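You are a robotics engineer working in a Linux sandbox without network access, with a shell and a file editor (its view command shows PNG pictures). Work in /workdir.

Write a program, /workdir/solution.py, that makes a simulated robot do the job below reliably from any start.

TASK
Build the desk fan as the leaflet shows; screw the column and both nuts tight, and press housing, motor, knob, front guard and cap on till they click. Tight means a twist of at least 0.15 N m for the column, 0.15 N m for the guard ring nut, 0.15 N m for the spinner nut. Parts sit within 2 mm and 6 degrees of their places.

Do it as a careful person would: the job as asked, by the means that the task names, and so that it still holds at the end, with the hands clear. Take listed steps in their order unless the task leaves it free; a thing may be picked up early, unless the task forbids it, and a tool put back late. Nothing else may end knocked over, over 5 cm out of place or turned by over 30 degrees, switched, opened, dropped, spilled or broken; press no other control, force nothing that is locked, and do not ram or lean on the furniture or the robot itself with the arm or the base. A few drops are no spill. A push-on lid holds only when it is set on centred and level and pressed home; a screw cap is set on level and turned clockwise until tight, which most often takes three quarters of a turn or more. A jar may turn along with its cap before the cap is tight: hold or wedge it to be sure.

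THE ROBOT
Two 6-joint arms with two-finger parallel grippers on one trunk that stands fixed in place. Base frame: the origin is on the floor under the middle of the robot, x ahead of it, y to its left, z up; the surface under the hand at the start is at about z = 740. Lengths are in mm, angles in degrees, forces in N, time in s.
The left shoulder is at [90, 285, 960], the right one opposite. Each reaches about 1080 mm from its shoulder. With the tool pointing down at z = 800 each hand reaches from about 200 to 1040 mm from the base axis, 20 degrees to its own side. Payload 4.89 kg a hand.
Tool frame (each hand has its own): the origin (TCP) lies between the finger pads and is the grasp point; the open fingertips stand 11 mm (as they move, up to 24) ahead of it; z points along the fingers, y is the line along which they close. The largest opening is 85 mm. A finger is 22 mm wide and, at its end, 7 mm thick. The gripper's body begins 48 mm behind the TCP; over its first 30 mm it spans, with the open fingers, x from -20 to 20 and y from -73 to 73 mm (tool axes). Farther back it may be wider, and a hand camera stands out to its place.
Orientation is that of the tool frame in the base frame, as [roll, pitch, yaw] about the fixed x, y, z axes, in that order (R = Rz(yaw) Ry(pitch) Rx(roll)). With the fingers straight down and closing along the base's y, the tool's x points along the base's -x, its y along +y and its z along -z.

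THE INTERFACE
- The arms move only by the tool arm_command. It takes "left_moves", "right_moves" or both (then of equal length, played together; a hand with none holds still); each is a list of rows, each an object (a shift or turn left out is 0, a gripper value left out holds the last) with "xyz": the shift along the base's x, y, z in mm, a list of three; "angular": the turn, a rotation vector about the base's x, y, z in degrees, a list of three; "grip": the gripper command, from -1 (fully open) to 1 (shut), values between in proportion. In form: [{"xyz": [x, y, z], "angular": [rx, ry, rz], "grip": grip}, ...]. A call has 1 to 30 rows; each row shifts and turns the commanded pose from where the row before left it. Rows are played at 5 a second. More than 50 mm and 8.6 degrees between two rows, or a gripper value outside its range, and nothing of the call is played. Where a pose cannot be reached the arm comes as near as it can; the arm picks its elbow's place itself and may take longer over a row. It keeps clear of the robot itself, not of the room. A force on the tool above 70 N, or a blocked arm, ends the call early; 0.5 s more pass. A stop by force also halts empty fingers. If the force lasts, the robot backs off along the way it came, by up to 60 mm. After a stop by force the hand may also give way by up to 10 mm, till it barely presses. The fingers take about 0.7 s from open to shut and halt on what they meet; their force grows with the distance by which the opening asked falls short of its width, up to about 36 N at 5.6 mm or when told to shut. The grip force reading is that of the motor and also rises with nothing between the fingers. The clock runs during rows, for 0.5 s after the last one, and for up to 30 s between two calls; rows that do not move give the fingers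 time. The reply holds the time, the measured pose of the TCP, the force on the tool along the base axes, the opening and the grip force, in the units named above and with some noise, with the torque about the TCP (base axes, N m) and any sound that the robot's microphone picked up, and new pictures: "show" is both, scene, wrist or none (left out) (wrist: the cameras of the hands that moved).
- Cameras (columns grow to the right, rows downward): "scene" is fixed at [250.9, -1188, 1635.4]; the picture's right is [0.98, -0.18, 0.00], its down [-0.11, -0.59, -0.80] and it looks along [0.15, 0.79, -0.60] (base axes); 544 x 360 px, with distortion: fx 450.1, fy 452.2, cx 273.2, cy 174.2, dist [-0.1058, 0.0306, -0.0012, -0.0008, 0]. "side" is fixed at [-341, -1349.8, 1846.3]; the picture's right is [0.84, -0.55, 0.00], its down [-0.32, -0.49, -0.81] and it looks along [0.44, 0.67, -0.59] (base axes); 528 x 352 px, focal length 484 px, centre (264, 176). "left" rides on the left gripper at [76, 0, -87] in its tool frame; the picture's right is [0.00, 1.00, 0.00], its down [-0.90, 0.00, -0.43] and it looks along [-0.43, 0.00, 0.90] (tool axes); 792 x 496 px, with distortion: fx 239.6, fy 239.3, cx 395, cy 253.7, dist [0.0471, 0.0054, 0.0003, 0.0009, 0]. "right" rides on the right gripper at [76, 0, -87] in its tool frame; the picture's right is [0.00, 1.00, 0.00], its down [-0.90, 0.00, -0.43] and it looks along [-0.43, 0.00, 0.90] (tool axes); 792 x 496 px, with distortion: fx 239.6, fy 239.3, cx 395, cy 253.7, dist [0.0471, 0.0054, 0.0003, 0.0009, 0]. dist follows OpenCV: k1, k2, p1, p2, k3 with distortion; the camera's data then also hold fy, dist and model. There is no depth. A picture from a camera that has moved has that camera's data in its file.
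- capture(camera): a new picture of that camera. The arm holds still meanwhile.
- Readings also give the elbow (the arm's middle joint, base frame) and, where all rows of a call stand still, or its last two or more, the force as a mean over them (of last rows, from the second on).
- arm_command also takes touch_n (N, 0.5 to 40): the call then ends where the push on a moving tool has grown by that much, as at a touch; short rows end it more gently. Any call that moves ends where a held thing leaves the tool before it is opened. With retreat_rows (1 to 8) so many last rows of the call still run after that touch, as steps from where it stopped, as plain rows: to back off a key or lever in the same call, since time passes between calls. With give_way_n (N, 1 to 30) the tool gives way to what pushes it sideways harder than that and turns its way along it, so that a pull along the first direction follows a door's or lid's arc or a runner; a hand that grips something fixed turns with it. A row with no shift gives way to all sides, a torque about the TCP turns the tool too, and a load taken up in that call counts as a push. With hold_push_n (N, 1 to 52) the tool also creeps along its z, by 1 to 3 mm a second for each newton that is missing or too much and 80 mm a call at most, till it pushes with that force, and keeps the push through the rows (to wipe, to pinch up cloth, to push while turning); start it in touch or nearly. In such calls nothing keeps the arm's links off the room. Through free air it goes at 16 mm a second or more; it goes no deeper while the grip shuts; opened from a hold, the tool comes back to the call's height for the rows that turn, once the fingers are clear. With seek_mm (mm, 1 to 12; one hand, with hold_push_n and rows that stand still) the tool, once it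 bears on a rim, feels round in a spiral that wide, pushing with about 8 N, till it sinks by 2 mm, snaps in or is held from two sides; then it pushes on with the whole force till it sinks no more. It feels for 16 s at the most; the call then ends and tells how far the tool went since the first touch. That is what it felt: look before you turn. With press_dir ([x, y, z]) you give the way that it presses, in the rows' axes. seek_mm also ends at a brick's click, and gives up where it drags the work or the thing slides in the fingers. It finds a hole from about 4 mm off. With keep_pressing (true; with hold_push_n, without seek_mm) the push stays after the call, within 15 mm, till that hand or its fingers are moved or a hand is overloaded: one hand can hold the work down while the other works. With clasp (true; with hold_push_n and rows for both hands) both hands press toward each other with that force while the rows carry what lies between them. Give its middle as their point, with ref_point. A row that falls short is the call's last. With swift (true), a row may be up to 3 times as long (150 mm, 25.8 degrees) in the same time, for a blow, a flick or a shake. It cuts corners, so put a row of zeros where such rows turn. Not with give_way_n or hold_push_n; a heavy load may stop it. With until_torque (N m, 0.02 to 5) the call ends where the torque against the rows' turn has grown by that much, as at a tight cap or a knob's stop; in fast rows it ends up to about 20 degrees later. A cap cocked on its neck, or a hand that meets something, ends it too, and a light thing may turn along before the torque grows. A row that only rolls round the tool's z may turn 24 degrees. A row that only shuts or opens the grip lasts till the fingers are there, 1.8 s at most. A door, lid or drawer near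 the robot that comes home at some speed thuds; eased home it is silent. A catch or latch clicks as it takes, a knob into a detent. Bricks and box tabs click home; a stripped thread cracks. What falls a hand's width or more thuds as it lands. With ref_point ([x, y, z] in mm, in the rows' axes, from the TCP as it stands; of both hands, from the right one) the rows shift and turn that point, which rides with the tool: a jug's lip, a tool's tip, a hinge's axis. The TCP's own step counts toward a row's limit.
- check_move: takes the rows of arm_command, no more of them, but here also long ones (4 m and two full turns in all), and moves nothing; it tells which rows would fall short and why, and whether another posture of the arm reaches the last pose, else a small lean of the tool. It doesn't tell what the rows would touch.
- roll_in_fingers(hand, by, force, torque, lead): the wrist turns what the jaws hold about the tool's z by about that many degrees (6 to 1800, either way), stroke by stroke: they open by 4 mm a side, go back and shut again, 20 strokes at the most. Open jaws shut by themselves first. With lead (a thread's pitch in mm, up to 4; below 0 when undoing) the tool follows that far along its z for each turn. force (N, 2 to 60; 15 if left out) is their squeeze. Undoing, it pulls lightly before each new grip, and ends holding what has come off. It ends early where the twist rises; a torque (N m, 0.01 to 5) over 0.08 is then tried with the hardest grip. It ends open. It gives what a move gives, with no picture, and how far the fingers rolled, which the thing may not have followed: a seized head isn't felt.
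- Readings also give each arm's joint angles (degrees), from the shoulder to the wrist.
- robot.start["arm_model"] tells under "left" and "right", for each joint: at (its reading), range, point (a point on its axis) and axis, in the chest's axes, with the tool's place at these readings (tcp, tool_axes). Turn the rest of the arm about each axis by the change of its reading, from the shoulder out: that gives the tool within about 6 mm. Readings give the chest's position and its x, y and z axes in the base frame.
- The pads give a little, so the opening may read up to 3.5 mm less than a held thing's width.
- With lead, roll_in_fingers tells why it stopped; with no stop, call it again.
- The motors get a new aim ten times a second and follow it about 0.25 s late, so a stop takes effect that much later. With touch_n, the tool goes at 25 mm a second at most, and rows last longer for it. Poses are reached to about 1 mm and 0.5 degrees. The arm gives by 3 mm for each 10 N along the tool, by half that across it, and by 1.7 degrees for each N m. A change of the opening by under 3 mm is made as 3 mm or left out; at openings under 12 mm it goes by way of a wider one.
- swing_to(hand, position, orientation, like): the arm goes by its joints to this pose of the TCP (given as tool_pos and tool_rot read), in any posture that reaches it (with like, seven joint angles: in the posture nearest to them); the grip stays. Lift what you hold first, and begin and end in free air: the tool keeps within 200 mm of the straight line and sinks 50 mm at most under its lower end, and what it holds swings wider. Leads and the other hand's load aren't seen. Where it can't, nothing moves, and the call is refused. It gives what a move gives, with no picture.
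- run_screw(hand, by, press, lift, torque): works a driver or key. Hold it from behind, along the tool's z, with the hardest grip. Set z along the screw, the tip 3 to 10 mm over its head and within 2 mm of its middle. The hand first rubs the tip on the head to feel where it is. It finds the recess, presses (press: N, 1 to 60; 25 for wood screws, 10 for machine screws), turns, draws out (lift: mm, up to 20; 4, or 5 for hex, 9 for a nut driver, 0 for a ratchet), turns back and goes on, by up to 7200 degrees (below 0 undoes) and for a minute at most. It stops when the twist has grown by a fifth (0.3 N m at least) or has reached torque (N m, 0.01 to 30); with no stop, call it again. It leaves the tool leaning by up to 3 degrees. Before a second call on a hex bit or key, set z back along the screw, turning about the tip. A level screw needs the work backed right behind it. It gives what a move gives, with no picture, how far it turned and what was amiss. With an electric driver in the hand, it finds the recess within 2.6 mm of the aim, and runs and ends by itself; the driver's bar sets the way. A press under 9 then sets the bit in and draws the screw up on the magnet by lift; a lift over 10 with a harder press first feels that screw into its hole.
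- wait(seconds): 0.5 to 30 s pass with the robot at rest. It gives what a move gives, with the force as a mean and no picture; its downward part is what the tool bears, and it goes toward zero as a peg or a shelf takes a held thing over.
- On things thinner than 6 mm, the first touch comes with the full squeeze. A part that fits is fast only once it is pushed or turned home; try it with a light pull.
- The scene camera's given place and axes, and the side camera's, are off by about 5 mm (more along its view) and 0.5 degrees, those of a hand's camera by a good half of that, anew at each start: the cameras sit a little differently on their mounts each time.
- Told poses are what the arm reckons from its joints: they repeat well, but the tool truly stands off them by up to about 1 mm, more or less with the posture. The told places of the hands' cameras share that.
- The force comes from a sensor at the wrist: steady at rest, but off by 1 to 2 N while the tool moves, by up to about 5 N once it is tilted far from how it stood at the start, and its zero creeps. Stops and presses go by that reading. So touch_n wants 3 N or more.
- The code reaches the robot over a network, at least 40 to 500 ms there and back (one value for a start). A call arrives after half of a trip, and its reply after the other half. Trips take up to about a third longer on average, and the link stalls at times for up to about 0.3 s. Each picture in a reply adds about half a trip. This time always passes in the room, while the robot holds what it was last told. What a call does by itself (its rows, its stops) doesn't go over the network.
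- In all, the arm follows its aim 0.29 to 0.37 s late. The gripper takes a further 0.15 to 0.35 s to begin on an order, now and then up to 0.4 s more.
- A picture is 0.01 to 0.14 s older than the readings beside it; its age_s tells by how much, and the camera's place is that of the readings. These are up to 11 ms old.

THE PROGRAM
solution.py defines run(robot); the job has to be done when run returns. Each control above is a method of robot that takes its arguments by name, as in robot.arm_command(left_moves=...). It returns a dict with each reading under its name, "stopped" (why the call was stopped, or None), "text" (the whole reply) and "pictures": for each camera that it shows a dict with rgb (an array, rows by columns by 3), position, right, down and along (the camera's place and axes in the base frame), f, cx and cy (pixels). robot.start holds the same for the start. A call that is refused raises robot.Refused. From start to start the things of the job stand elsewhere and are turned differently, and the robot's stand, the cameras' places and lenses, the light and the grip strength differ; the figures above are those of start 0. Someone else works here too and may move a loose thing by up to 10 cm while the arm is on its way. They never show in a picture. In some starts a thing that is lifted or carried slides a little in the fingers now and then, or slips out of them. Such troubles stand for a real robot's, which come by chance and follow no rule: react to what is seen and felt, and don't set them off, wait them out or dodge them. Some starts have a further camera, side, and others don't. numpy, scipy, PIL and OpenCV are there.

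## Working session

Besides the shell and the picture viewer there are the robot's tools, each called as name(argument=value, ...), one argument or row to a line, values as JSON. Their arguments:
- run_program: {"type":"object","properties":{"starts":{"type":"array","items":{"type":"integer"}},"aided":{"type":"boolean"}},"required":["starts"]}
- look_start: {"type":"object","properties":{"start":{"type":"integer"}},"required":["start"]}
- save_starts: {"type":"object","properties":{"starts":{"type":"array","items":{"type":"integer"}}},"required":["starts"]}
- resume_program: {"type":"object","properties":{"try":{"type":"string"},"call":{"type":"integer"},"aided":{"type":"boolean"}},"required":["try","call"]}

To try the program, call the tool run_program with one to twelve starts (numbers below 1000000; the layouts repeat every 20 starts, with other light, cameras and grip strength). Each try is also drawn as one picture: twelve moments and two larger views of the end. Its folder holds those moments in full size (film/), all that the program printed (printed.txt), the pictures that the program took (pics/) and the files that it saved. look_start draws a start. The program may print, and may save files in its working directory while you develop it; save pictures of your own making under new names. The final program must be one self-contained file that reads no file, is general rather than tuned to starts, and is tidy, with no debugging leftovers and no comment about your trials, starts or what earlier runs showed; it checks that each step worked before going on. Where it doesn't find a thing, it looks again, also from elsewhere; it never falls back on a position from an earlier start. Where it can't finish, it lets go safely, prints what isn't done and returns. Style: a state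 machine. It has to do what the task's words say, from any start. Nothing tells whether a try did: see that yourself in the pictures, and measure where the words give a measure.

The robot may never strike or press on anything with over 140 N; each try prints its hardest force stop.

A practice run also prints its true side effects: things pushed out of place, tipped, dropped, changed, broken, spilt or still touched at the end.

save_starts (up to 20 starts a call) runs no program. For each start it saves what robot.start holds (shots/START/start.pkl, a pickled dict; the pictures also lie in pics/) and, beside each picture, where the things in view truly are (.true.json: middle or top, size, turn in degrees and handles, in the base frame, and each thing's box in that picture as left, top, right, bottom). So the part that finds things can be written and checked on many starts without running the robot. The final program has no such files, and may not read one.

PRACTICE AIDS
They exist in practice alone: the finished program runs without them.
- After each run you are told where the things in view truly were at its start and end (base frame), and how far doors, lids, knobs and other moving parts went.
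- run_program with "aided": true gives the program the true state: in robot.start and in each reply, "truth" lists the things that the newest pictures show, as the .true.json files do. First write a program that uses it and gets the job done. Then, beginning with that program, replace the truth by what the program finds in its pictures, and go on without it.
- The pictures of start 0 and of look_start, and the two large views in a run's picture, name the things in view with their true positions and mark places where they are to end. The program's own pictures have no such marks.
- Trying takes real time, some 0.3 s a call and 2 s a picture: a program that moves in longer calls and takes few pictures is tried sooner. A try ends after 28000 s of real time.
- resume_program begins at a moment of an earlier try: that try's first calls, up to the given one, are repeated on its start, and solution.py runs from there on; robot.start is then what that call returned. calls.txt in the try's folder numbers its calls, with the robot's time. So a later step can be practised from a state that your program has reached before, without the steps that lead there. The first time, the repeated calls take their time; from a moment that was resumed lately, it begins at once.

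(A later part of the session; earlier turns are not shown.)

```bash
cd /workdir && cat src/c_vision.py
```

```text
# ---------------------------------------------------------------- seeing

def ramp(values, zero, one):
    return np.clip((values - zero) / (one - zero), 0, 1)


class Eye:
    """A hand camera: the error of its mount, and the colour in which it shows the table."""

    def __init__(self):
        self.mount = np.zeros(6)
        self.grey = np.full(3, 110.0)

    def learn_grey(self, views, points):
        """Takes the table's colour from points that lie mostly on bare table."""
        samples = []
        for view in views:
            pixels = view.project(points)
            samples.append(view.sample(pixels)[view.shows(pixels)])
        self.grey = np.median(np.vstack(samples), axis=0)


class View:
    """One picture of a hand camera."""

    def __init__(self, eye, picture, tool, gap, load=None):
        self.eye, self.tool, self.gap, self.load = eye, tool, gap, load
        self.image = cv2.GaussianBlur(picture["rgb"].astype(np.float32), (0, 0), 0.6)
        u, _, v = np.linalg.svd(np.array([picture[k] for k in ("right", "down", "along")], float))
        self.told = Pose(np.array(picture["position"], float), (u @ v).T)
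        self.focus = np.array([picture["f"], picture.get("fy", picture["f"])])
        self.centre = np.array([picture["cx"], picture["cy"]])
        self.lens = picture.get("dist", [0.0] * 5)
        self.masks = {}

    def camera(self):
        return self.told @ Pose(self.eye.mount[:3], turn(self.eye.mount[3:]))

    def project(self, points):
        local = self.camera().local(points)
        depth = np.maximum(local[..., 2], 1.0)
        x, y = np.clip(local[..., 0] / depth, -4, 4), np.clip(local[..., 1] / depth, -4, 4)
        k1, k2, p1, p2, k3 = self.lens
        square = x * x + y * y
        gain = 1 + square * (k1 + square * (k2 + square * k3))
        bent = np.stack([x * gain + 2 * p1 * x * y + p2 * (square + 2 * x * x),
                         y * gain + 2 * p2 * x * y + p1 * (square + 2 * y * y)], -1)
        return bent * self.focus + self.centre

    def free_mask(self, hide_load=True):
        """1 where the picture shows neither the fingers nor what they hold."""
        key = self.eye.mount.round(1).tobytes(), hide_load
        if key not in self.masks:
            mask = np.zeros(self.image.shape[:2], np.uint8)
            mask[3:400, 3:-3] = 1
            tip, inner = tip_ahead(self.gap), self.gap / 2
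            hulls = []
            for s in (-1, 1):
                hulls.append(list(product((-12.5, 12), (s * (inner - 1), s * (inner + 14)), (tip + 1.5, tip - 45))))
                hulls.append(list(product((-15, 15), (s * inner, s * (inner + 33)), (tip - 30,)))
                             + list(product((-21, 21), (s * min(inner, 12), s * 80), (-55,))))
            if self.load and hide_load:
                hulls.append(self.load.held.place(self.load.kind.hull))
            for hull in hulls:
                corners = np.clip(self.project(self.tool.place(hull)), -5000, 5000).astype(np.int32)
                cv2.fillConvexPoly(mask, cv2.convexHull(corners), 0)
            self.masks[key] = cv2.erode(mask, np.ones((5, 5), np.uint8))
        return self.masks[key]

    def sample(self, pixels, source=None, how=cv2.INTER_LINEAR):
        source = self.image if source is None else source
        grid = pixels.reshape(len(pixels), -1, 2).astype(np.float32)
        return cv2.remap(source, grid, None, how).reshape(pixels.shape[:-1] + source.shape[2:])

    def shows(self, pixels):
        return self.sample(pixels, self.free_mask(), cv2.INTER_NEAREST) > 0

    def tones(self, pixels):
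        """Logarithm of the colour, with the table's as zero."""
        return np.log((self.sample(pixels) + 8) / (self.eye.grey + 8).astype(np.float32))

    def edges_beside_fingers(self):
        return np.dstack(edges_of(np.log(self.image + 8))) * self.free_mask(False)[..., None]

    def snap(self, outline, reach):
        """Where the outline's points truly show, across the outline and within reach pixels.

        Gives which points show, their pixels, their normals and their contrast.
        """
        pixels = self.project(outline.points)
        along = self.project(outline.points + 0.5 * outline.tangents) - pixels
        along /= np.linalg.norm(along, axis=1, keepdims=True) + 1e-9
        normals = along[:, ::-1] * (1, -1)
        offsets = np.arange(-reach - 1.5, reach + 1.51, 0.25)
        track = pixels[:, None] + normals[:, None] * offsets[:, None]
        sight = self.camera().at - outline.points
        facing = (np.cross(outline.tangents, UP) * sight).sum(1) / np.linalg.norm(sight, axis=1)
        seen = (self.shows(track[:, [0, -1]]).all(1)
                & (outline.roles != np.where(facing > 0.02, TOP, FOOT)))
        profile = sum(self.sample(track + k * along[:, None], how=cv2.INTER_CUBIC) for k in (-1, 0, 1))
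        profile /= 3 * self.eye.grey
        edge = np.linalg.norm(profile[:, 8:-4] - profile[:, 4:-8], axis=-1)
        light = profile.sum(-1)
        ridge = np.maximum(light[:, 6:-6] - (light[:, :-12] + light[:, 12:]) / 2, 0) / 2
        response = np.where(outline.roles[:, None] == RIDGE, ridge, edge)
        offsets = offsets[6:-6]
        peaks = np.zeros_like(response)
        inner = response[:, 1:-1]
        peaks[:, 1:-1] = inner * ((inner >= response[:, :-2]) & (inner > response[:, 2:]))
        best = np.argmax(peaks * np.exp(-0.5 * (offsets / reach) ** 2), axis=1).clip(1, len(offsets) - 2)
        rows = np.arange(len(best))
        before, top, after = (response[rows, best + k] for k in (-1, 0, 1))
        offset = offsets[best] + 0.125 * np.clip((before - after) / (before - 2 * top + after - 1e-9), -1, 1)
        return seen, pixels + normals * offset[:, None], normals, peaks[rows, best]


def colour_of(tones, name):
    """How far each pixel has the named colour, from 0 to 1."""
    red, green, blue = np.moveaxis(tones, -1, 0)
    light, greenish, bluish = (red + green + blue) / 3, green - red, blue - green
    if name == "teal":
        return ramp(greenish, 0.12, 0.35) * ramp(bluish, -0.25, -0.15) * ramp(bluish, 0.3, 0.2)
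    if name == "blue":
        return ramp(bluish, 0.2, 0.45)
    if name == "black":
        return ramp(light, -0.1, -0.55) * ramp(np.abs(greenish) + np.abs(bluish), 0.35, 0.2)
    if name == "yellow":
        return ramp(red - blue, 0.7, 0.9)
    if name in ("beige", "brown"):
        warm = ramp(red - blue, *((0.05, 0.17) if name == "beige" else (0.02, 0.12))) * ramp(red - blue, 0.9, 0.7)
        glaring = ramp(light, 0.35, 0.55) * ramp(np.abs(greenish), 0.25, 0.15)
        return np.maximum(warm, glaring)
    return ramp(np.abs(greenish) + np.abs(bluish), 0.25, 0.12)


def edges_of(tones):
    """Edge strength times the cosine and the sine of twice the edge's direction."""
    smooth = cv2.GaussianBlur(tones, (0, 0), 0.7)
    dx, dy = cv2.Sobel(smooth, -1, 1, 0, scale=1 / 8), cv2.Sobel(smooth, -1, 0, 1, scale=1 / 8)
    xx, yy, xy = (np.einsum("ijk,ijk->ij", a, b) for a, b in ((dx, dx), (dy, dy), (dx, dy)))
    strength = np.sqrt(xx + yy + 1e-8)
    crest = np.maximum(strength - cv2.GaussianBlur(strength, (0, 0), 1.8), 0)
    scale = crest / (crest + 0.015) / strength ** 2
    return (xx - yy) * scale, 2 * xy * scale


class Map:
    """Several views laid over each other on level planes, to search a stretch of the table."""

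    SPARSE = 4              # only every so many cells are projected

    def __init__(self, views, low, high, cell):
        self.views, self.cell = views, cell
        counts = np.ceil(np.subtract(high, low) / cell / self.SPARSE).astype(int) * self.SPARSE
        self.grid = np.stack(np.meshgrid(*(low[k] + cell * np.arange(counts[k]) for k in (0, 1))), -1)
        self.layers = {}

    def warped(self, z):
        """For each view its tones on the plane z, and how much each of its cells counts."""
        size = self.grid.shape[1::-1]
        sparse = cv2.resize(self.grid, None, fx=1 / self.SPARSE, fy=1 / self.SPARSE, interpolation=cv2.INTER_AREA)
        points = np.dstack([sparse, np.full(sparse.shape[:2], z)])
        for view in self.views:
            offset = view.camera().at - points
            steepness = offset[..., 2] ** 2 / (offset ** 2).sum(-1)
            pixels = cv2.resize(view.project(points).astype(np.float32), size)
            weight = view.shows(pixels) * cv2.resize(ramp(steepness, 0.3, 0.9).astype(np.float32) ** 2, size)
            if weight.any():
                x, y, wide, high = cv2.boundingRect((weight > 0).astype(np.uint8))
                window = np.s_[y:y + high, x:x + wide]
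                yield window, view.tones(pixels[window]), weight[window]

    def layer(self, z, name):
        """The mean tones, a colour, or the edges (by twice their direction) on the plane z."""
        if (z, "tones") not in self.layers:
            total = np.full(self.grid.shape[:2], 1e-3, np.float32)
            sums = np.zeros(self.grid.shape[:2] + (5,), np.float32)
            for window, tones, weight in self.warped(z):
                weight = cv2.erode(weight, np.ones((5, 5), np.uint8), borderValue=0)
                sums[window] += np.dstack([tones, *edges_of(tones)]) * weight[..., None]
                total[window] += weight
            mean = sums / total[..., None]
            self.layers.update({(z, "tones"): mean[..., :3], (z, "known"): total > 0.05,
                                (z, "cos"): mean[..., 3].copy(), (z, "sin"): mean[..., 4].copy(),
                                (z, "edge"): np.hypot(mean[..., 3], mean[..., 4])})
        if (z, name) not in self.layers:
            self.layers[z, name] = colour_of(self.layers[z, "tones"], name).astype(np.float32)
        return self.layers[z, name]

    def mean(self, name, points, cells, factors=None):
        """For each cell, the mean of a layer over the points when they are centred there."""
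        factors = np.ones(len(points)) if factors is None else factors
        offsets = np.round(points[:, :2] / self.cell).astype(int) @ (1, self.grid.shape[1])
        levels = np.round(points[:, 2] / 4) * 4
        sums = np.zeros(len(cells), np.float32)
        for z, first in product(np.unique(levels), range(0, len(cells), BATCH)):
            batch = slice(first, first + BATCH)
            values = self.layer(z, name).take(offsets[levels == z, None] + cells[batch], mode="clip")
            sums[batch] += np.float32(factors[levels == z]) @ values
        return sums / len(points)

    def colour_match(self, kind, stance, poses, cells):
        filled, empty = (np.vstack([pose.place(points)[k % len(poses)::len(poses)] for k, pose in enumerate(poses)])
                         for points in (stance.filled, stance.empty))
        match = self.mean(kind.colour, filled, cells)
        return match if kind.colour == "grey" else match - self.mean(kind.colour, empty, cells)

    def edge_match(self, outline, cells):
        """How well edges run along the outline on both of its sides."""
        twice = 2 * np.arctan2(outline.tangents[:, 1], outline.tangents[:, 0])
        side = np.cross(outline.tangents, UP)
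        side = np.sign((side * (outline.points - outline.points.mean(0))).sum(1)) * (side @ (0.8, 0.6, 0)) > 0
        halves = [-(self.mean("cos", outline.points[half], cells, np.cos(twice[half]))
                    + self.mean("sin", outline.points[half], cells, np.sin(twice[half]))) for half in (side, ~side)]
        return np.sqrt(np.maximum(halves, 0).prod(0))

    def candidates(self, kind, stance, allowed, count=4):
        """The most likely places of a part in one stance, among the allowed cells."""
        outline = stance.outline.only(stance.outline.roles != FOOT)
        span = np.linalg.norm(stance.rest.place(outline.points)[:, :2], axis=1).max()
        turns = max(1, int(stance.period / np.clip(np.degrees(1.6 * self.cell / span), 4, 10)))
        poses = [upright(0, 0, TABLE, yaw) @ stance.rest for yaw in np.arange(turns) * stance.period / turns]
        cells = np.flatnonzero(allowed)
        if turns > 1:
            spread = np.vstack([pose.place(outline.points)[k::turns] for k, pose in enumerate(poses)])
            rough = self.colour_match(kind, stance, poses, cells) * self.mean("edge", spread, cells)
            cells = cells[np.argsort(-rough)[:200000 // turns]]
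        scores = np.array([np.maximum(self.colour_match(kind, stance, [pose], cells), 0)
                           * self.edge_match(outline.placed(pose), cells) for pose in poses])
        spots, best, found = self.grid.reshape(-1, 2)[cells], scores.max(0), []
        while len(found) < count and best.max(initial=0) > 0.03:
            k = np.argmax(best)
            found.append(Thing(kind, poses[np.argmax(scores[:, k])].shifted([*spots[k], 0]), float(best[k])))
            best = best * (np.linalg.norm(spots - spots[k], axis=1) > max(0.6 * span, 14))
        return found


@dataclass
class Room:
    """The table's front edge, the walls beside and behind it, and the leaflet's easel."""
    front: float
    left: float
    easel: Pose             # middle of its foot; x points under it, y along the foot
    easel_half: float
    strangers: list         # things that are not of this job

    DEPTH = 660.0
    WIDTH = 1230.0          # another job's things lie beyond

    @classmethod
    def seen_in(cls, views):
        chart = Map(views, (130, -700), (1150, 850), 2.5)
        tones, known = chart.layer(TABLE, "tones"), chart.layer(TABLE, "known")
        xs, ys = chart.grid[0, :, 0], chart.grid[:, 0, 1]

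        def step(profile):
            return np.convolve(profile, [1, 1, 1, 1, 0, -1, -1, -1, -1], "same") / 4

        band = np.abs(ys) < 380
        greenness = np.median((2 * tones[..., 1] - tones[..., 0] - tones[..., 2])[band], axis=0)
        covered = cv2.erode(known[band].all(0).astype(np.uint8), np.ones(9, np.uint8)).ravel() > 0
        fall = -step(greenness) * covered * (xs < 650)
        front = xs[np.argmax(fall)] if fall.max() > 0.1 else xs[covered][0]

        band = (xs > front + 40) & (xs < front + 350)
        blueness = np.median((2 * tones[..., 2] - tones[..., 0])[:, band], axis=1)
        covered = cv2.erode((known[:, band].mean(1) > 0.6).astype(np.uint8), np.ones(9, np.uint8)).ravel() > 0
        left = ys[np.argmax(step(blueness) * covered * (ys > 520))]

        light = cv2.GaussianBlur(tones.mean(-1), (0, 0), 0.7)
        rise = np.zeros_like(light)
        rise[:, 2:-2] = (light[:, 4:] - light[:, :-4]) * known[:, 4:] * known[:, :-4]
        feet = np.nonzero((xs > front + 330) & (xs < front + 520))[0]
        rows, best = np.arange(len(ys)), None
        for slant in np.arange(-12, 12.1, 0.5):
            lean = np.round(-np.tan(np.radians(slant)) * ys / chart.cell).astype(int)
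            along = rise[rows[:, None], np.clip(feet + lean[:, None], 0, len(xs) - 1)]
            scores = np.percentile(along[(ys > -130) & (ys < 170)], 30, axis=0)
            if best is None or scores.max() > best[0]:
                best = scores.max(), slant, xs[feet[np.argmax(scores)]], along[:, np.argmax(scores)]
        score, slant, foot, along = best
        width = int(420 / chart.cell)
        middle = ys[np.argmax(np.convolve(np.minimum(along, score), np.ones(width), "same"))]
        easel = upright(foot - np.tan(np.radians(slant)) * middle, middle, TABLE, slant)

        _, _, stats, middles = cv2.connectedComponentsWithStats((chart.layer(TABLE + 28, "yellow") > 0.5).astype(np.uint8))
        spots = chart.grid[0, 0] + chart.cell * middles[1:][stats[1:, cv2.CC_STAT_AREA] > 8]
        room = cls(front, left, easel, 220.0, [])
        room.strangers = [Thing(STRANGER, upright(*spot, TABLE)) for spot in spots if room.holds(spot)]
        return room

    def chart(self, views):
        return Map(views, (self.front - 90, self.left - self.WIDTH - 40), (self.front + self.DEPTH, self.left + 30), 2.0)

    def easel_distance(self, points):
        x, y, z = np.moveaxis(self.easel.local(points), -1, 0)
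        return np.max([0.5 * z - 0.866 * x, np.abs(y) - self.easel_half, z - 268], axis=0)

    def distance(self, points):
        """Distance from the walls and the easel."""
        walls = np.minimum(self.left - points[..., 1], self.front + self.DEPTH - points[..., 0])
        return np.minimum(walls, self.easel_distance(points))

    def holds(self, points, margin=0.0):
        """Whether points lie on the open table top."""
        flat = np.concatenate([points[..., :2], np.full(points.shape[:-1] + (1,), TABLE)], -1)
        return ((self.distance(flat) > margin) & (flat[..., 0] > self.front + margin)
                & (flat[..., 1] > self.left - self.WIDTH + margin))


class Relief:
    """The height of whatever stands on the table, cell by cell."""

    CELL = 3.0
    CORNER = np.array([100.0, -950.0])
    SHAPE = (580, 390)

    def __init__(self, room, things):
        self.heights = np.full(self.SHAPE, TABLE, np.float32)
        shapes = [(thing.pose.place(block.points()), block, thing.tilt) for thing in things for block in thing.kind.blocks]
        if room:
            corners = [[(x, y, min(1.73 * foot + 9, 268)) for x in (foot, 200) for y in (-room.easel_half, room.easel_half)]
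                       for foot in range(0, 160, 5)]
            shapes += [(room.easel.place(points), None, 0) for points in corners]
        for points, block, tilt in sorted(shapes, key=lambda shape: shape[0][:, 2].max()):
            cells, top = self.cells(points), float(points[:, 2].max())
            if block and block.inner and tilt < 10:
                radius, width = (block.radius + block.inner) / 2 / self.CELL, (block.radius - block.inner) / self.CELL
                cv2.circle(self.heights, cells.mean(0).round().astype(int).tolist(), round(radius), top, max(round(width), 1))
            else:
                cv2.fillConvexPoly(self.heights, cv2.convexHull(cells), top)

    def cells(self, points):
        return np.clip(np.rint((points[..., :2] - self.CORNER) / self.CELL), 0, np.array(self.SHAPE[::-1]) - 1).astype(np.int32)

    def under(self, points, within=0.0):
        """The greatest height within a distance of each point."""
        size = 2 * round(within / self.CELL) + 1
        cells = self.cells(points)
        return cv2.dilate(self.heights, cv2.getStructuringElement(cv2.MORPH_ELLIPSE, (size, size)))[cells[..., 1], cells[..., 0]]

    def headroom(self, paths, balls, margin):
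        """For each point of each path the least height at which the balls round that point pass over all."""
        sizes = 8 * np.ceil(balls[0, :, 3] / 8)
        return np.max([(self.under(paths[:, :, None] + balls[:, sizes == size, :2], size + margin)
                        - balls[:, sizes == size, 2] + balls[0, sizes == size, 3]).max(-1)
                       for size in np.unique(sizes)], axis=0) + margin


def find_parts(chart, room, kinds, others=(), near=None):
    """The places of these parts that together fit the chart best; None for a part not found."""
    allowed = room.holds(chart.grid, 5.0) & chart.layer(TABLE, "known")
    if near is not None:
        allowed &= np.linalg.norm(chart.grid - near[:2], axis=-1) < 110
    options = {}
    for kind in set(kinds):
        things = [thing for stance in kind.stances for thing in chart.candidates(kind, stance, allowed)]
        options[kind] = sorted((thing for thing in things if not any(map(thing.overlaps, [*others, *room.strangers]))),
                               key=lambda thing: -thing.score)

    def worth(thing):
        return thing.score if thing else 0.0

    best = [-np.inf, None]

    def choose(chosen, total):
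        rest = kinds[len(chosen):]
        if total + sum(worth(next(iter(options[kind]), None)) for kind in rest) <= best[0]:
            return
        if not rest:
            best[:] = total, chosen
            return
        for thing in [*options[rest[0]], None]:
            if thing is None or not any(thing.overlaps(other) for other in chosen if other):
                choose(chosen + [thing], total + worth(thing))

    choose([], 0.0)
    return best[1]


@dataclass
class Fit:
    pose: Pose
    support: float          # the share of the outline in sight that lies on an edge
    in_sight: float         # the share of the outline that is in sight


def fit_outline(views, outline, pose, reaches=(5, 3, 1.5), eye=None, starts=None):
    """Shifts and turns a pose on the level till the outline lies on the pictures' edges.

    The outline's size may give a little. With eye, the mount of that camera is corrected too;
    starts then tells where each view shows the outline.
    """
    middle = outline.points.mean(0)
    give = 0.005 + 0.4 / np.abs(outline.points - middle)[:, :2].max()
    doubt = np.array([20, 20, 5, 1e-4, 3, 3, 7, 0.35, 0.35, 0.35] if eye else [20, 20, 5, give])
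    change = np.r_[np.zeros(4), eye.mount if eye else []]

    def moved(values):
        if eye:
            eye.mount = values[4:]
        return pose.shifted([*values[:2], 0]).spun(values[2])

    def grown(points, values):
        return points + values[3] * (points - middle)

    def misfit(values):
        now = moved(values)
        return np.concatenate([((view.project(now.place(grown(points, values))) - pixels) * normals).sum(1)
                               for view, points, pixels, normals, _ in marks])

    for reach in reaches:
        marks = []
        sized = Outline(grown(outline.points, change), outline.tangents, outline.roles)
        for view, start in zip(views, starts or [moved(change)] * len(views)):
            seen, *found = view.snap(sized.placed(start), reach)
            marks.append([view, outline.points[seen]] + [values[seen] for values in found])
        starts = None
        contrast = np.concatenate([mark[4] for mark in marks])
        for _ in range(5):
            errors = misfit(change)
            slopes = np.array([(misfit(change + step) - errors) / 0.001 for step in 0.001 * np.eye(len(change))])
            weights = ramp(contrast, 0.02, 0.15) / (1 + (errors / (0.35 * reach)) ** 2)
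            change = change - np.linalg.solve((slopes * weights) @ slopes.T + np.diag(doubt ** -2.0),
                                              (slopes * weights) @ errors + change / doubt ** 2)
    on_edge = (np.abs(misfit(change)) < 1.0) & (contrast > 0.05)
    return Fit(moved(change), on_edge.sum() / max(len(on_edge), 10),
               len(on_edge) / len(views) / (outline.roles != FOOT).sum())


def colour_share(view, thing, marks):
    """How much of the thing's colour the picture shows at these marks of the thing."""
    pixels = view.project(thing.pose.place(marks.points))
    seen = view.shows(pixels)
    return colour_of(view.tones(pixels), thing.kind.colour)[seen].sum() / max(seen.sum(), 1)


def locate(view, thing, within=14.0):
    """An upright thing as a close picture shows it near the place where it is expected, or None."""
    kind, margin = thing.kind, thing.kind.reach + within + 16
    chart = Map([view], thing.middle[:2] - margin, thing.middle[:2] + margin, 1.5)
    near = np.linalg.norm(chart.grid - thing.middle[:2], axis=-1) < within
    best = None
    for guess in [thing] + chart.candidates(kind, kind.stances[0], near, 1):
        fit = fit_outline([view], kind.outline, guess.pose)
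        found = Thing(kind, fit.pose)
        filled, empty = (colour_share(view, found, marks) for marks in (kind.filled, kind.empty))
        found.score = fit.support + filled - empty * (kind.colour != "grey")
        if fit.support > 0.45 and fit.in_sight > 0.2 and filled > 0.3 and (not best or found.score > best.score + 0.05):
            best = found
    return best
```

```bash
cd /workdir && cat src/c_whereabouts.py src/d_arm.py
```

```text
# ---------------------------------------------------------------- a part that lies anyhow

CUBE_TURNS = Rotation.create_group("O").as_matrix()
FLIP = turn([0, 180, 0])


def spread_ways(count):
    """Unit vectors, evenly over the sphere."""
    z, angle = 1 - (2 * np.arange(count) + 1) / count, np.arange(count) * np.pi * (3 - 5 ** 0.5)
    return np.c_[np.sqrt(1 - z * z) * np.cos(angle), np.sqrt(1 - z * z) * np.sin(angle), z]


def drawn(weights, count):
    """So many indices, spread by their weights, in an order of which each start is spread too."""
    sums = np.cumsum(weights, dtype=float)
    return np.searchsorted(sums, (np.arange(count) * (5 ** 0.5 - 1) / 2 + 0.3) % 1 * sums[-1])


@lru_cache(maxsize=2)
class Looks:
    """For each way from which a part may be seen: points on its edges, within it and beside it."""

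    WAYS = spread_ways(220)
    COUNT = 160

    def __init__(self, kind):
        solid = [block for block in kind.blocks if block.solid]
        lines = joined([block.lines() for block in solid] + list(kind.holes))
        normals = unit(lines.points * (1, 1, 0)) * (lines.roles == WALL)[:, None]
        within = np.vstack([block.grown(-2.5).lines().points for block in solid
                            if block.high - block.low > 6 and block.a + block.radius > 5])
        beside = np.vstack([block.grown(4.5).lines().points for block in solid])
        self.flesh = within[drawn(np.ones(len(within)), 40)]
        if not kind.tumbles:
            within, beside = kind.filled.points, kind.empty.points
            self.flesh = joined(circle((block.radius + (block.inner or 0.4 * block.radius)) / 2,
                                       (block.low + block.high) / 2, count=16) for block in kind.blocks).points
        steps = np.geomspace(1.5, 2 * kind.reach + kind.height, 24)[:, None, None]
        rows = []
        for way in self.WAYS:
            shown = np.linalg.norm(np.cross(lines.tangents, way), axis=1) * (np.abs(normals @ unit(way * (1, 1, 0))) < 0.13)
            shown[shown > 0] *= kind.distance(lines.points[shown > 0] + steps * way, True).min(0) > -0.5
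            free = kind.distance(beside + np.vstack([steps, -steps]) * way, not kind.tumbles).min(0) > 2
            edges = drawn(shown, self.COUNT)
            rows.append((lines.points[edges], lines.tangents[edges], within[drawn(np.ones(len(within)), self.COUNT)],
                         beside[drawn(free + 1e-6, self.COUNT)], shown.sum()))
        self.edges, self.tangents, self.within, self.beside, self.amount = (np.float32(column) for column in zip(*rows))
        self.amount /= self.amount.mean()


class Sight:
    """A view, turned toward a spot and freed of distortion, with the depth of what is known to be there."""

    FOCUS, HALF = 240.0, 210
    BLURS = (3.0, 1.7, 0.7)

    def __init__(self, view, spot, kind, things):
        self.kind, eye = kind, view.camera().at
        along = unit(spot - eye)
        right = unit(np.cross(view.camera().axes[:, 1], along))
        self.camera = Pose(eye, np.c_[right, np.cross(along, right), along])
        steps = (np.arange(2 * self.HALF) - self.HALF) / self.FOCUS
        rays = np.dstack([*np.meshgrid(steps, steps), np.ones((len(steps),) * 2)]) @ self.camera.axes.T
        pixels = view.project(eye + 200 * rays)
        tones, shows = view.tones(pixels), cv2.erode(view.shows(pixels).astype(np.uint8), np.ones((5, 5), np.uint8))
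        depths = cv2.resize(self.depths(rays[1::3, 1::3], things), shows.shape, interpolation=cv2.INTER_NEAREST)
        depths = cv2.dilate(depths, np.ones((3, 3), np.uint8)) * shows
        colour, edges = colour_of(tones, kind.colour).astype(np.float32), np.dstack(edges_of(tones)) * shows[..., None]
        self.maps = [np.dstack([cv2.GaussianBlur(edges, (0, 0), blur) * np.hypot(1, blur / 1.1),
                                cv2.GaussianBlur(colour, (0, 0), blur), depths]).astype(np.float32) for blur in self.BLURS]
        self.hints = cv2.GaussianBlur(np.linalg.norm(edges, axis=-1) * colour, (0, 0), 0.7 * kind.reach)

    def depths(self, rays, things):
        """How far each ray goes till it meets the table or one of the things."""
        eye, stretch = self.camera.at, np.linalg.norm(rays, axis=-1)
        depths = (eye[2] - TABLE) / np.maximum(-rays[..., 2], 0.05)
        for thing in things:
            near = np.linalg.norm(np.cross(rays, thing.centre - eye), axis=-1) / stretch < thing.kind.girth
            depth = max(length(thing.centre - eye) - thing.kind.girth, 20) / stretch[near]
            for _ in range(30):
                gap = thing.kind.distance(thing.pose.local(eye + depth[:, None] * rays[near]), True)
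                depth = np.minimum(depth + gap / stretch[near], 2000)
            depths[near] = np.minimum(depths[near], np.where(gap < 1.5, depth, np.inf))
        return depths.astype(np.float32)

    def sample(self, source, local):
        pixels = (local[..., :2] * (self.FOCUS / np.maximum(local[..., 2:], 1)) + self.HALF).astype(np.float32)
        return cv2.remap(source, pixels, None, cv2.INTER_LINEAR)

    def evidence(self, poses, level, count):
        """For each pose: the edge, the colour within and the colour beside, each as a sum and what it could be."""
        looks, maps = Looks(self.kind), self.maps[level]
        poses = Pose(np.float32(self.camera.local(poses.at)), np.float32(self.camera.axes.T @ poses.axes))
        ways = np.argmax(-(poses.place_each(self.kind.centre[None]) @ poses.axes)[:, 0] @ looks.WAYS.T, axis=1)
        local = poses.place_each(looks.edges[ways, :count])
        tangents = looks.tangents[ways, :count] @ poses.axes.swapaxes(1, 2)
        x, y = np.moveaxis(tangents[..., :2] - local[..., :2] * (tangents[..., 2:] / local[..., 2:]), -1, 0)
        cos, sin, _, depth = np.moveaxis(self.sample(maps, local), -1, 0)
        seen = (local[..., 2] < depth + 3) * looks.amount[ways, None]
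        edge = np.clip(((y * y - x * x) * cos - 2 * x * y * sin) / (x * x + y * y + 1e-6), -0.15, 0.7)
        sums = [(edge * seen).mean(1), seen.mean(1)]
        for points, slack in ((looks.within, 0), (looks.beside, 20)):
            local = poses.place_each(points[ways, :count // 2])
            _, _, colour, depth = np.moveaxis(self.sample(maps, local), -1, 0)
            seen = local[..., 2] < depth + slack
            sums += [(colour * seen).mean(1), seen.mean(1)]
        return np.array(sums)


def turned_about(poses, pivot, turns):
    """The poses, each turned about a point of its own."""
    axes = turns @ poses.axes
    return Pose(poses.at + (poses.axes - axes) @ pivot, axes)


class Finder:
    """Searches views of a spot for a part in any pose: on the table, on other things or in its seat."""

    RANGE = 115.0
    SURE, POSSIBLE = 0.68, 0.33     # scores; a part in plain sight has about 1
    LIKE_THE_FAN = 0.48             # what an empty seat may score for a part of its own colour
    HALF_HIDDEN = 0.25              # what a part in its seat scores less

    def __init__(self, views, kind, spot, room, things):
        self.kind, self.spot, self.dice = kind, spot, np.random.default_rng(0)
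        self.things = [thing for thing in things
                       if length((thing.centre - spot)[:2]) < 2 * self.RANGE and thing.kind is not STRANGER]
        self.relief = Relief(room, self.things)
        self.sights = [Sight(view, spot, kind, self.things) for view in views]

    def likeness(self, poses, level, count):
        """How well the views show the part at each of the poses."""
        sums = np.hstack([np.mean([sight.evidence(batch, level, count) for sight in self.sights], 0)
                          for batch in poses.batches()])
        within, beside = sums[2::2] / (sums[3::2] + 0.02)
        colour = within * (1 - 0.5 * beside * (self.kind.colour != "grey"))
        return np.maximum(sums[0], 0) / (sums[1] + 0.8) * colour / self.kind.clarity

    def guesses(self, count):
        """Poses in which the part may have come to rest."""
        kind, dice = self.kind, self.dice
        places = (self.spot + dice.uniform(-self.RANGE, self.RANGE, (30000, 3))) * (1, 1, 0)
        places[:, 2] = TABLE + 12 + (dice.random(len(places)) < 0.6) * (self.relief.under(places) - TABLE)
        hints = sum(sight.sample(sight.hints, sight.camera.local(places)[None])[0] for sight in self.sights)
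        places = places[drawn(np.minimum(hints, np.percentile(hints, 99)) ** 2 + 1e-9, count)]
        tilts = dice.normal(0, 50 if kind.tumbles else 16, (count, 3)) * (1, 1, 0) * (dice.random((count, 1)) < 0.55)
        spins = dice.uniform(0, 360, (count, 1)) * UP
        axes = (Rotation.from_rotvec(tilts, degrees=True) * Rotation.from_rotvec(spins, degrees=True)).as_matrix()
        axes = np.float32(axes @ dice.choice(CUBE_TURNS if kind.tumbles else [np.eye(3), np.eye(3), FLIP], count))
        poses = Pose(np.float32((places - axes @ kind.centre) * (1, 1, 0)), axes)
        hull, rests = np.float32(kind.hull[drawn(np.ones(len(kind.hull)), 48)]), []
        for points in (batch.place_each(hull) for batch in poses.batches()):
            rests.append(np.c_[TABLE - points[..., 2].min(1), (self.relief.under(points) - points[..., 2]).max(1)])
        on_table, on_things = np.vstack(rests).T
        return poses.shifted(np.where(places[:, 2] > TABLE + 12, on_things, on_table)[:, None] * UP)

    def refined(self, poses, level, count, steps, tries, free=(1, 1, 1, 1, 1, 1), floor=TABLE - 1):
        """The poses, each moved by chance steps to where the part shows best, and their scores.

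        free tells which shifts and turns are tried.
        """
        kind, scores, rows = self.kind, self.likeness(poses, level, count), np.arange(len(poses.at))
        for step in steps:
            shape = (2, len(rows) * tries)
            shifts, turns = step * self.dice.normal(size=(*shape, 3)) * (self.dice.random((*shape, 1)) < 0.7)
            turns = Rotation.from_rotvec(turns * free[3:] * 1.5 / kind.girth).as_matrix()
            tried = turned_about(poses[rows.repeat(tries)], kind.centre, turns).shifted(shifts * free[:3])
            sunk = floor - tried.at[:, 2] - (tried.axes[:, 2] @ kind.hull.T).min(1)
            tried = tried.shifted(np.maximum(sunk, 0)[:, None] * UP)
            results = self.likeness(tried, level, count)
            best = rows * tries + results.reshape(-1, tries).argmax(1)
            better = results[best] > scores
            poses.at[better], poses.axes[better] = tried.at[best[better]], tried.axes[best[better]]
            scores = np.maximum(scores, results[best])
        flesh = poses.place_each(Looks(kind).flesh)
        for thing in self.things:
            scores *= (1 - (thing.kind.distance(thing.pose.local(flesh), kind.tumbles) < 0).mean(1)) ** 3
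        return poses, scores

    def distinct(self, poses, scores, count):
        """So many of the best poses, all different and not all in one place."""
        order = np.argsort(-scores)[:8000]
        ends = poses[order].place_each(self.kind.centre + 15 * np.array([(0, 0, 0), UP, (0, bool(self.kind.period), 0)]))
        chosen, scores = [], scores[order] + 1e-6
        while scores.any() and len(chosen) < count:
            best = np.argmax(scores)
            gaps = np.linalg.norm(ends - ends[best], axis=-1)
            scores = scores * (gaps.max(1) > 5) * 0.3 ** ((gaps[:, 0] < 35) / count)
            chosen.append(order[best])
        return poses[chosen]

    def try_seats(self, seats):
        """The part as it shows best close to each of the poses, of which the first is the lowest."""
        poses, free, floor = row_of(seats), (0.6, 0.6, 1, 0.5, 0.5, 1), seats[0].at[2] - 2.5
        poses, _ = self.refined(poses, 1, 64, (1.5, 1, 1), 12, free, floor)
        poses, _ = self.refined(poses, 2, 160, (1, 0.7, 0.7, 0.5, 0.3), 24, free, floor)
        least = self.LIKE_THE_FAN if self.kind.colour in ("beige", "brown") else self.POSSIBLE
        return [Thing(self.kind, poses[k], score + self.HALF_HIDDEN, True)
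                for k, score in enumerate(self.likeness(poses, 2, 160)) if score > least]

    def find(self):
        """The part where it shows best, or None."""
        kind, poses = self.kind, self.guesses(90000)
        poses = self.distinct(poses, self.likeness(poses, 0, 24), 400)
        poses = self.distinct(*self.refined(poses, 0, 32, (3, 3, 2, 2), 12), 80)
        poses = self.distinct(*self.refined(poses, 1, 64, (2, 2, 1.5, 1, 1), 16), 10)
        body = (kind.blocks[0].low + kind.blocks[0].high) / 2 * UP
        rolls = CUBE_TURNS if kind.tumbles else [FLIP, *map(turn_z, range(0, 360, 8))]
        twins = [turned_about(pose, body, pose.axes @ roll @ pose.axes.T) for pose in poses[:3] for roll in rolls]
        poses = self.distinct(*self.refined(row_of([*poses, *twins]), 1, 64, (1.5, 1, 1), 12), 14)
        poses, scores = self.refined(poses, 2, 160, (1, 1, 0.7, 0.7, 0.7, 0.5, 0.5, 0.3, 0.3), 30)
        thing = Thing(kind, poses[np.argmax(scores)], scores.max(), True)
        if kind.reversible and thing.tilt > 90:
            thing.pose = thing.pose @ Pose(2 * kind.centre, FLIP)
        if thing.tilt < 12 and thing.pose.at[2] < TABLE + 4:
            poses, scores = self.refined(row_of([upright(*thing.middle, thing.yaw)]), 2, 160, (1, 0.5, 0.3), 40,
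                                         (1, 1, 0, 0, 0, 1))
            if scores[0] > 0.85 * thing.score:
                thing.pose = poses[0]
        return thing if thing.score > self.POSSIBLE else None


def slide_between(before, after):
    """How far the held part has slid along the fingers, by how its edges have moved between two views."""
    kind, held, looks = before.load.kind, before.load.held, Looks(before.load.kind)
    edges = looks.edges[np.argmax(looks.WAYS @ unit(held.local(CAMERA_IN_TOOL) - kind.centre))]
    points = held.place(edges.repeat(16, 0) + np.random.default_rng(0).uniform(-1.5, 1.5, (16 * len(edges), 3)))
    slides = np.arange(-2, 10, 0.4)
    first, second = (view.sample(view.project(view.tool.place(points + moves[:, None, None] * UP)), view.edges_beside_fingers())
                     for view, moves in ((before, np.zeros(1)), (after, slides)))
    return slides[np.argmax((second * first * np.linalg.norm(first, axis=-1, keepdims=True)).sum((1, 2)))]


def twist_between(before, after):
    """How far the held cover has turned, by where its hole shows darkest against the lid in two views."""
    angles, found = np.arange(-20, 20, 0.25), []
    for view, slide in ((before, 0), (after, slide_between(before, after))):
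        poses = row_of(view.tool @ view.load.held.raised(slide) @ upright(0, 0, 0, angle) for angle in angles)
        lid, hole = (view.tones(view.project(poses.place_each(circle(radius, 20, y=-36, count=24).points))).mean((1, 2))
                     for radius in (5, 3.2))
        found.append(angles[np.argmax(lid - hole)])
    return found[1] - found[0]


# ---------------------------------------------------------------- the arms

class Setback(Exception):
    """Something did not go as it was meant to."""


@dataclass
class Load:
    """The part in a hand."""
    kind: Kind
    held: Pose              # in the tool's frame
    width: float


def hand_balls(gap):
    """Balls (x, y, z, radius in the tool's frame) that cover the gripper and its camera."""
    tip, inner = tip_ahead(gap), gap / 2
    balls = []
    for s in (-1, 1):
        balls += [(x, s * (inner + 3.5), tip - 3.5, 3.5) for x in (-8, 0, 8)]
        balls += [(x, s * (inner + 6.3), tip - back, 6.3) for x in (-5.5, 5.5) for back in (12, 22, 32)]
        balls += [(x, s * (inner + 15), tip - 50, 14) for x in (-5, 5)]
        balls += [(0, s * (30 + 0.27 * gap), -64, 22), (0, s * 20, -70, 24)]
        balls += [(82, s * 14, -100, 30)]
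    balls += [(0, 0, z, 46) for z in (-105, -140, -175)] + [(48, 0, -125, 30)]
    return np.array(balls, float)


def fingers_down(at, yaw, tilt=0.0):
    """A pose of the tool that points down, tilted about the line along which the fingers close."""
    return Pose(np.array(at, float), turn_z(yaw) @ FINGERS_DOWN @ turn([0, tilt, 0]))


def yaw_of(tool):
    return np.degrees(np.arctan2(-tool.axes[0, 1], tool.axes[1, 1]))


def backed_off(tool, distance):
    return tool.shifted(-distance * tool.axes[..., 2])


def hand_at(tools, gap, load=None):
    """For each pose of a row the balls that cover the hand and what it holds."""
    balls = hand_balls(gap)
    if load:
        balls = np.vstack([balls, np.c_[load.held.place(load.kind.hull), np.zeros(len(load.kind.hull))]])
    points = tools.place_each(balls[:, :3])
    return np.concatenate([points, np.broadcast_to(balls[:, 3:], points.shape[:-1] + (1,))], -1)


class Arm:
    """One arm: its readings, its kinematics, and its moves."""

    def __init__(self, robot, side):
        self.robot, self.side, self.eye = robot, side, Eye()
        self.load, self.clicked = None, False
        model = robot.start["arm_model"][side]
        chest = Pose(np.array(robot.start["chest position"], float), np.array(robot.start["chest axes"], float).T)
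        self.used = [k for k, (low, high) in enumerate(model["range"]) if high > low]
        self.zero, self.range, points, axes = (np.array(model[k], float)[self.used]
                                               for k in ("at", "range", "point", "axis"))
        self.points, self.axes = chest.place(points), axes @ chest.axes.T
        self.axes /= np.linalg.norm(self.axes, axis=1, keepdims=True)
        self.home = chest @ Pose(np.array(model["tcp"], float), np.array(model["tool_axes"], float).T)
        self.read(robot.start)
        self.outward = np.sign(self.points[0][1])
        self.park = fingers_down((430, 370 * self.outward, 1200), 0)
        self.parked = self.solve(self.park, spare=-1)

    def read(self, reply):
        self.pose = Pose(np.array(reply[self.side + "_tool_pos"], float),
                         Rotation.from_euler("xyz", reply[self.side + "_tool_rot"], degrees=True).as_matrix())
        self.joints = np.array(reply[self.side + "_joint angles"], float)[self.used]
        self.force = np.array(reply[self.side + "_force"], float)
        self.torque = np.array(reply[self.side + "_wrist_torque"], float)
        self.gap = float(reply[self.side + "_finger_gap"])

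    # -- kinematics

    def chain(self, joints):
        """A point on each joint's axis, the axes, and the tool's pose."""
        at, axes, pivots, directions = np.zeros(3), np.eye(3), [], []
        for point, axis, change in zip(self.points, self.axes, joints - self.zero):
            pivots.append(at + axes @ point)
            directions.append(axes @ axis)
            axes = axes @ turn(axis * change)
            at = pivots[-1] - axes @ point
        return np.array(pivots), np.array(directions), Pose(at, axes) @ self.home

    def solve(self, pose, near=None, spare=1.0):
        """Joint angles for a pose of the tool, or None; spare scales what is kept free of their ranges."""
        joints = (self.joints if near is None else near).copy()
        for _ in range(30):
            pivots, axes, tool = self.chain(joints)
            miss = np.r_[pose.at - tool.at, 200 * np.radians(rotation_vector(pose.axes @ tool.axes.T))]
            if length(miss) < 0.2:
                joints[5] = wrap(joints[5])
                inside = ((joints > self.range[:, 0] + spare * np.array([4, 4, 10, 4, 4, 8]))
                          & (joints < self.range[:, 1] - spare * np.array([6, 6, 6, 6, 6, 8])))
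                return joints if inside.all() and length(pivots[4] - pivots[1]) > 160 + 15 * spare else None
            rates = np.c_[np.cross(axes, tool.at - pivots), 200 * axes]
            change = np.degrees(np.linalg.solve(rates @ rates.T + 25 * np.eye(6), rates @ miss))
            joints += change * min(1, 25 / np.abs(change[:5]).max())
        return None

    def postures(self, poses, near=None, spare=1.0):
        """Joint angles for poses that follow each other, or None."""
        found = []
        for pose in poses:
            joints = self.solve(pose, found[-1] if found else near, spare)
            if joints is None or (found and abs(joints[5] - found[-1][5]) > 180):
                return None
            found.append(joints)
        return found

    def link_balls(self, joints):
        """Balls (x, y, z, radius) that cover the arm up to the wrist, and the tool's pose."""
        pivots, axes, tool = self.chain(joints)
        elbow = pivots[2] + axes[1] * ((pivots[1] - pivots[2]) @ axes[1])
        wrist = pivots[4] + axes[4] * ((pivots[5] - pivots[4]) @ axes[4])
        links = [(pivots[1], elbow, 7, 65), (pivots[2], pivots[3], 8, 60), (pivots[4], wrist, 3, 62)]
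        return np.vstack([np.c_[np.linspace(a, b, count), np.full(count, radius)]
                          for a, b, count, radius in links]), tool

    def all_balls(self, joints):
        """The same with the hand's body."""
        links, tool = self.link_balls(joints)
        hand = hand_at(tool, FULL_GAP)
        return np.vstack([links, hand[hand[:, 3] > 20]])

    # -- moves

    def send(self, rows, **options):
        """Plays rows. Gives the last reply; a stop that the options do not ask for is a setback."""
        for first in range(0, len(rows), 30):
            last = first + 30 >= len(rows)
            extras = {key: value for key, value in options.items() if last or key != "show"}
            reply = self.robot.arm_command(**{self.side + "_moves": rows[first:first + 30]}, **extras)
            self.read(reply)
            self.clicked |= "snap" in reply["text"]
            if reply["stopped"]:
                break
        stopped = reply["stopped"] or ""
        if self.load and ("left the tool" in stopped or self.gap < max(self.load.width - 5, 1)):
            name, self.load = self.load.kind.name, None
            raise Setback(f"the {name} slipped out of the fingers")
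        if stopped and ("blocked" in stopped or not options.keys() & {"touch_n", "until_torque", "seek_mm"}):
            raise Setback(stopped)
        return reply

    def rows_through(self, poses, step, swing):
        """Rows that lead straight from pose to pose, by at most step and swing each."""
        rows = []
        for start, end in zip([self.pose, *poses], poses):
            shift, spin = end.at - start.at, rotation_vector(end.axes @ start.axes.T)
            count = int(np.ceil(max(length(shift) / step, length(spin) / swing) - 1e-4))
            rows += [{"xyz": (shift / count).tolist(), "angular": (spin / count).tolist()} for _ in range(count)]
        return rows or [{}]

    def follow(self, poses, step=45.0, **options):
        return self.send(self.rows_through(poses, step, 8.4), **options)

    def can_follow(self, poses):
        """Whether the robot lets the arm pass; that is in doubt only near its body."""
        if min(pose.at[0] for pose in poses) > 380:
            return True
        rows = self.rows_through(poses[::-1][::len(poses) // 25 + 1][::-1], 1000, 180)
        return "robot's body" not in self.robot.check_move(**{self.side + "_moves": rows})["text"]

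    def feel(self, poses, step, force):
        """Moves through the poses till the tool meets something; gives whether it did."""
        return bool(self.follow(poses, step, touch_n=force)["stopped"])

    def settle(self, pose, within=0.35):
        """Takes out what a move has left between the tool and the pose."""
        for _ in range(4):
            miss = pose.at - self.pose.at
            spin = rotation_vector(pose.axes @ self.pose.axes.T)
            if length(miss[:2]) < within and abs(miss[2]) < 3 * within and length(spin) < within:
                return
            if length(miss) > 25 or length(spin) > 6:
                break
            self.send([{"xyz": miss.tolist(), "angular": spin.tolist()}, {}])
        if length(pose.at - self.pose.at) > 2 + within:
            raise Setback("the arm does not get to its place")

    def open(self, gap):
        self.load = None
        self.send([{"grip": float(np.clip(1 - 2 * gap / FULL_GAP, -1, 1))}])

    def shut_on(self, load):
        self.send([{"grip": 1.0}])
        if not load.width - 4 < self.gap < load.width + 3:
            self.open(max(self.gap, load.width) + 8)
            raise Setback(f"the fingers did not close on the {load.kind.name}")
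        self.load = load

    def unload(self):
        """Rises till the tool no longer presses."""
        for _ in range(5):
            if self.force[2] < 2:
                return
            self.send([{"xyz": [0, 0, self.force[2] / 3.2]}, {}, {}])

    def look(self):
        picture = self.send([{}], show="wrist")["pictures"][self.side]
        return View(self.eye, picture, self.pose, self.gap, self.load and replace(self.load))
```

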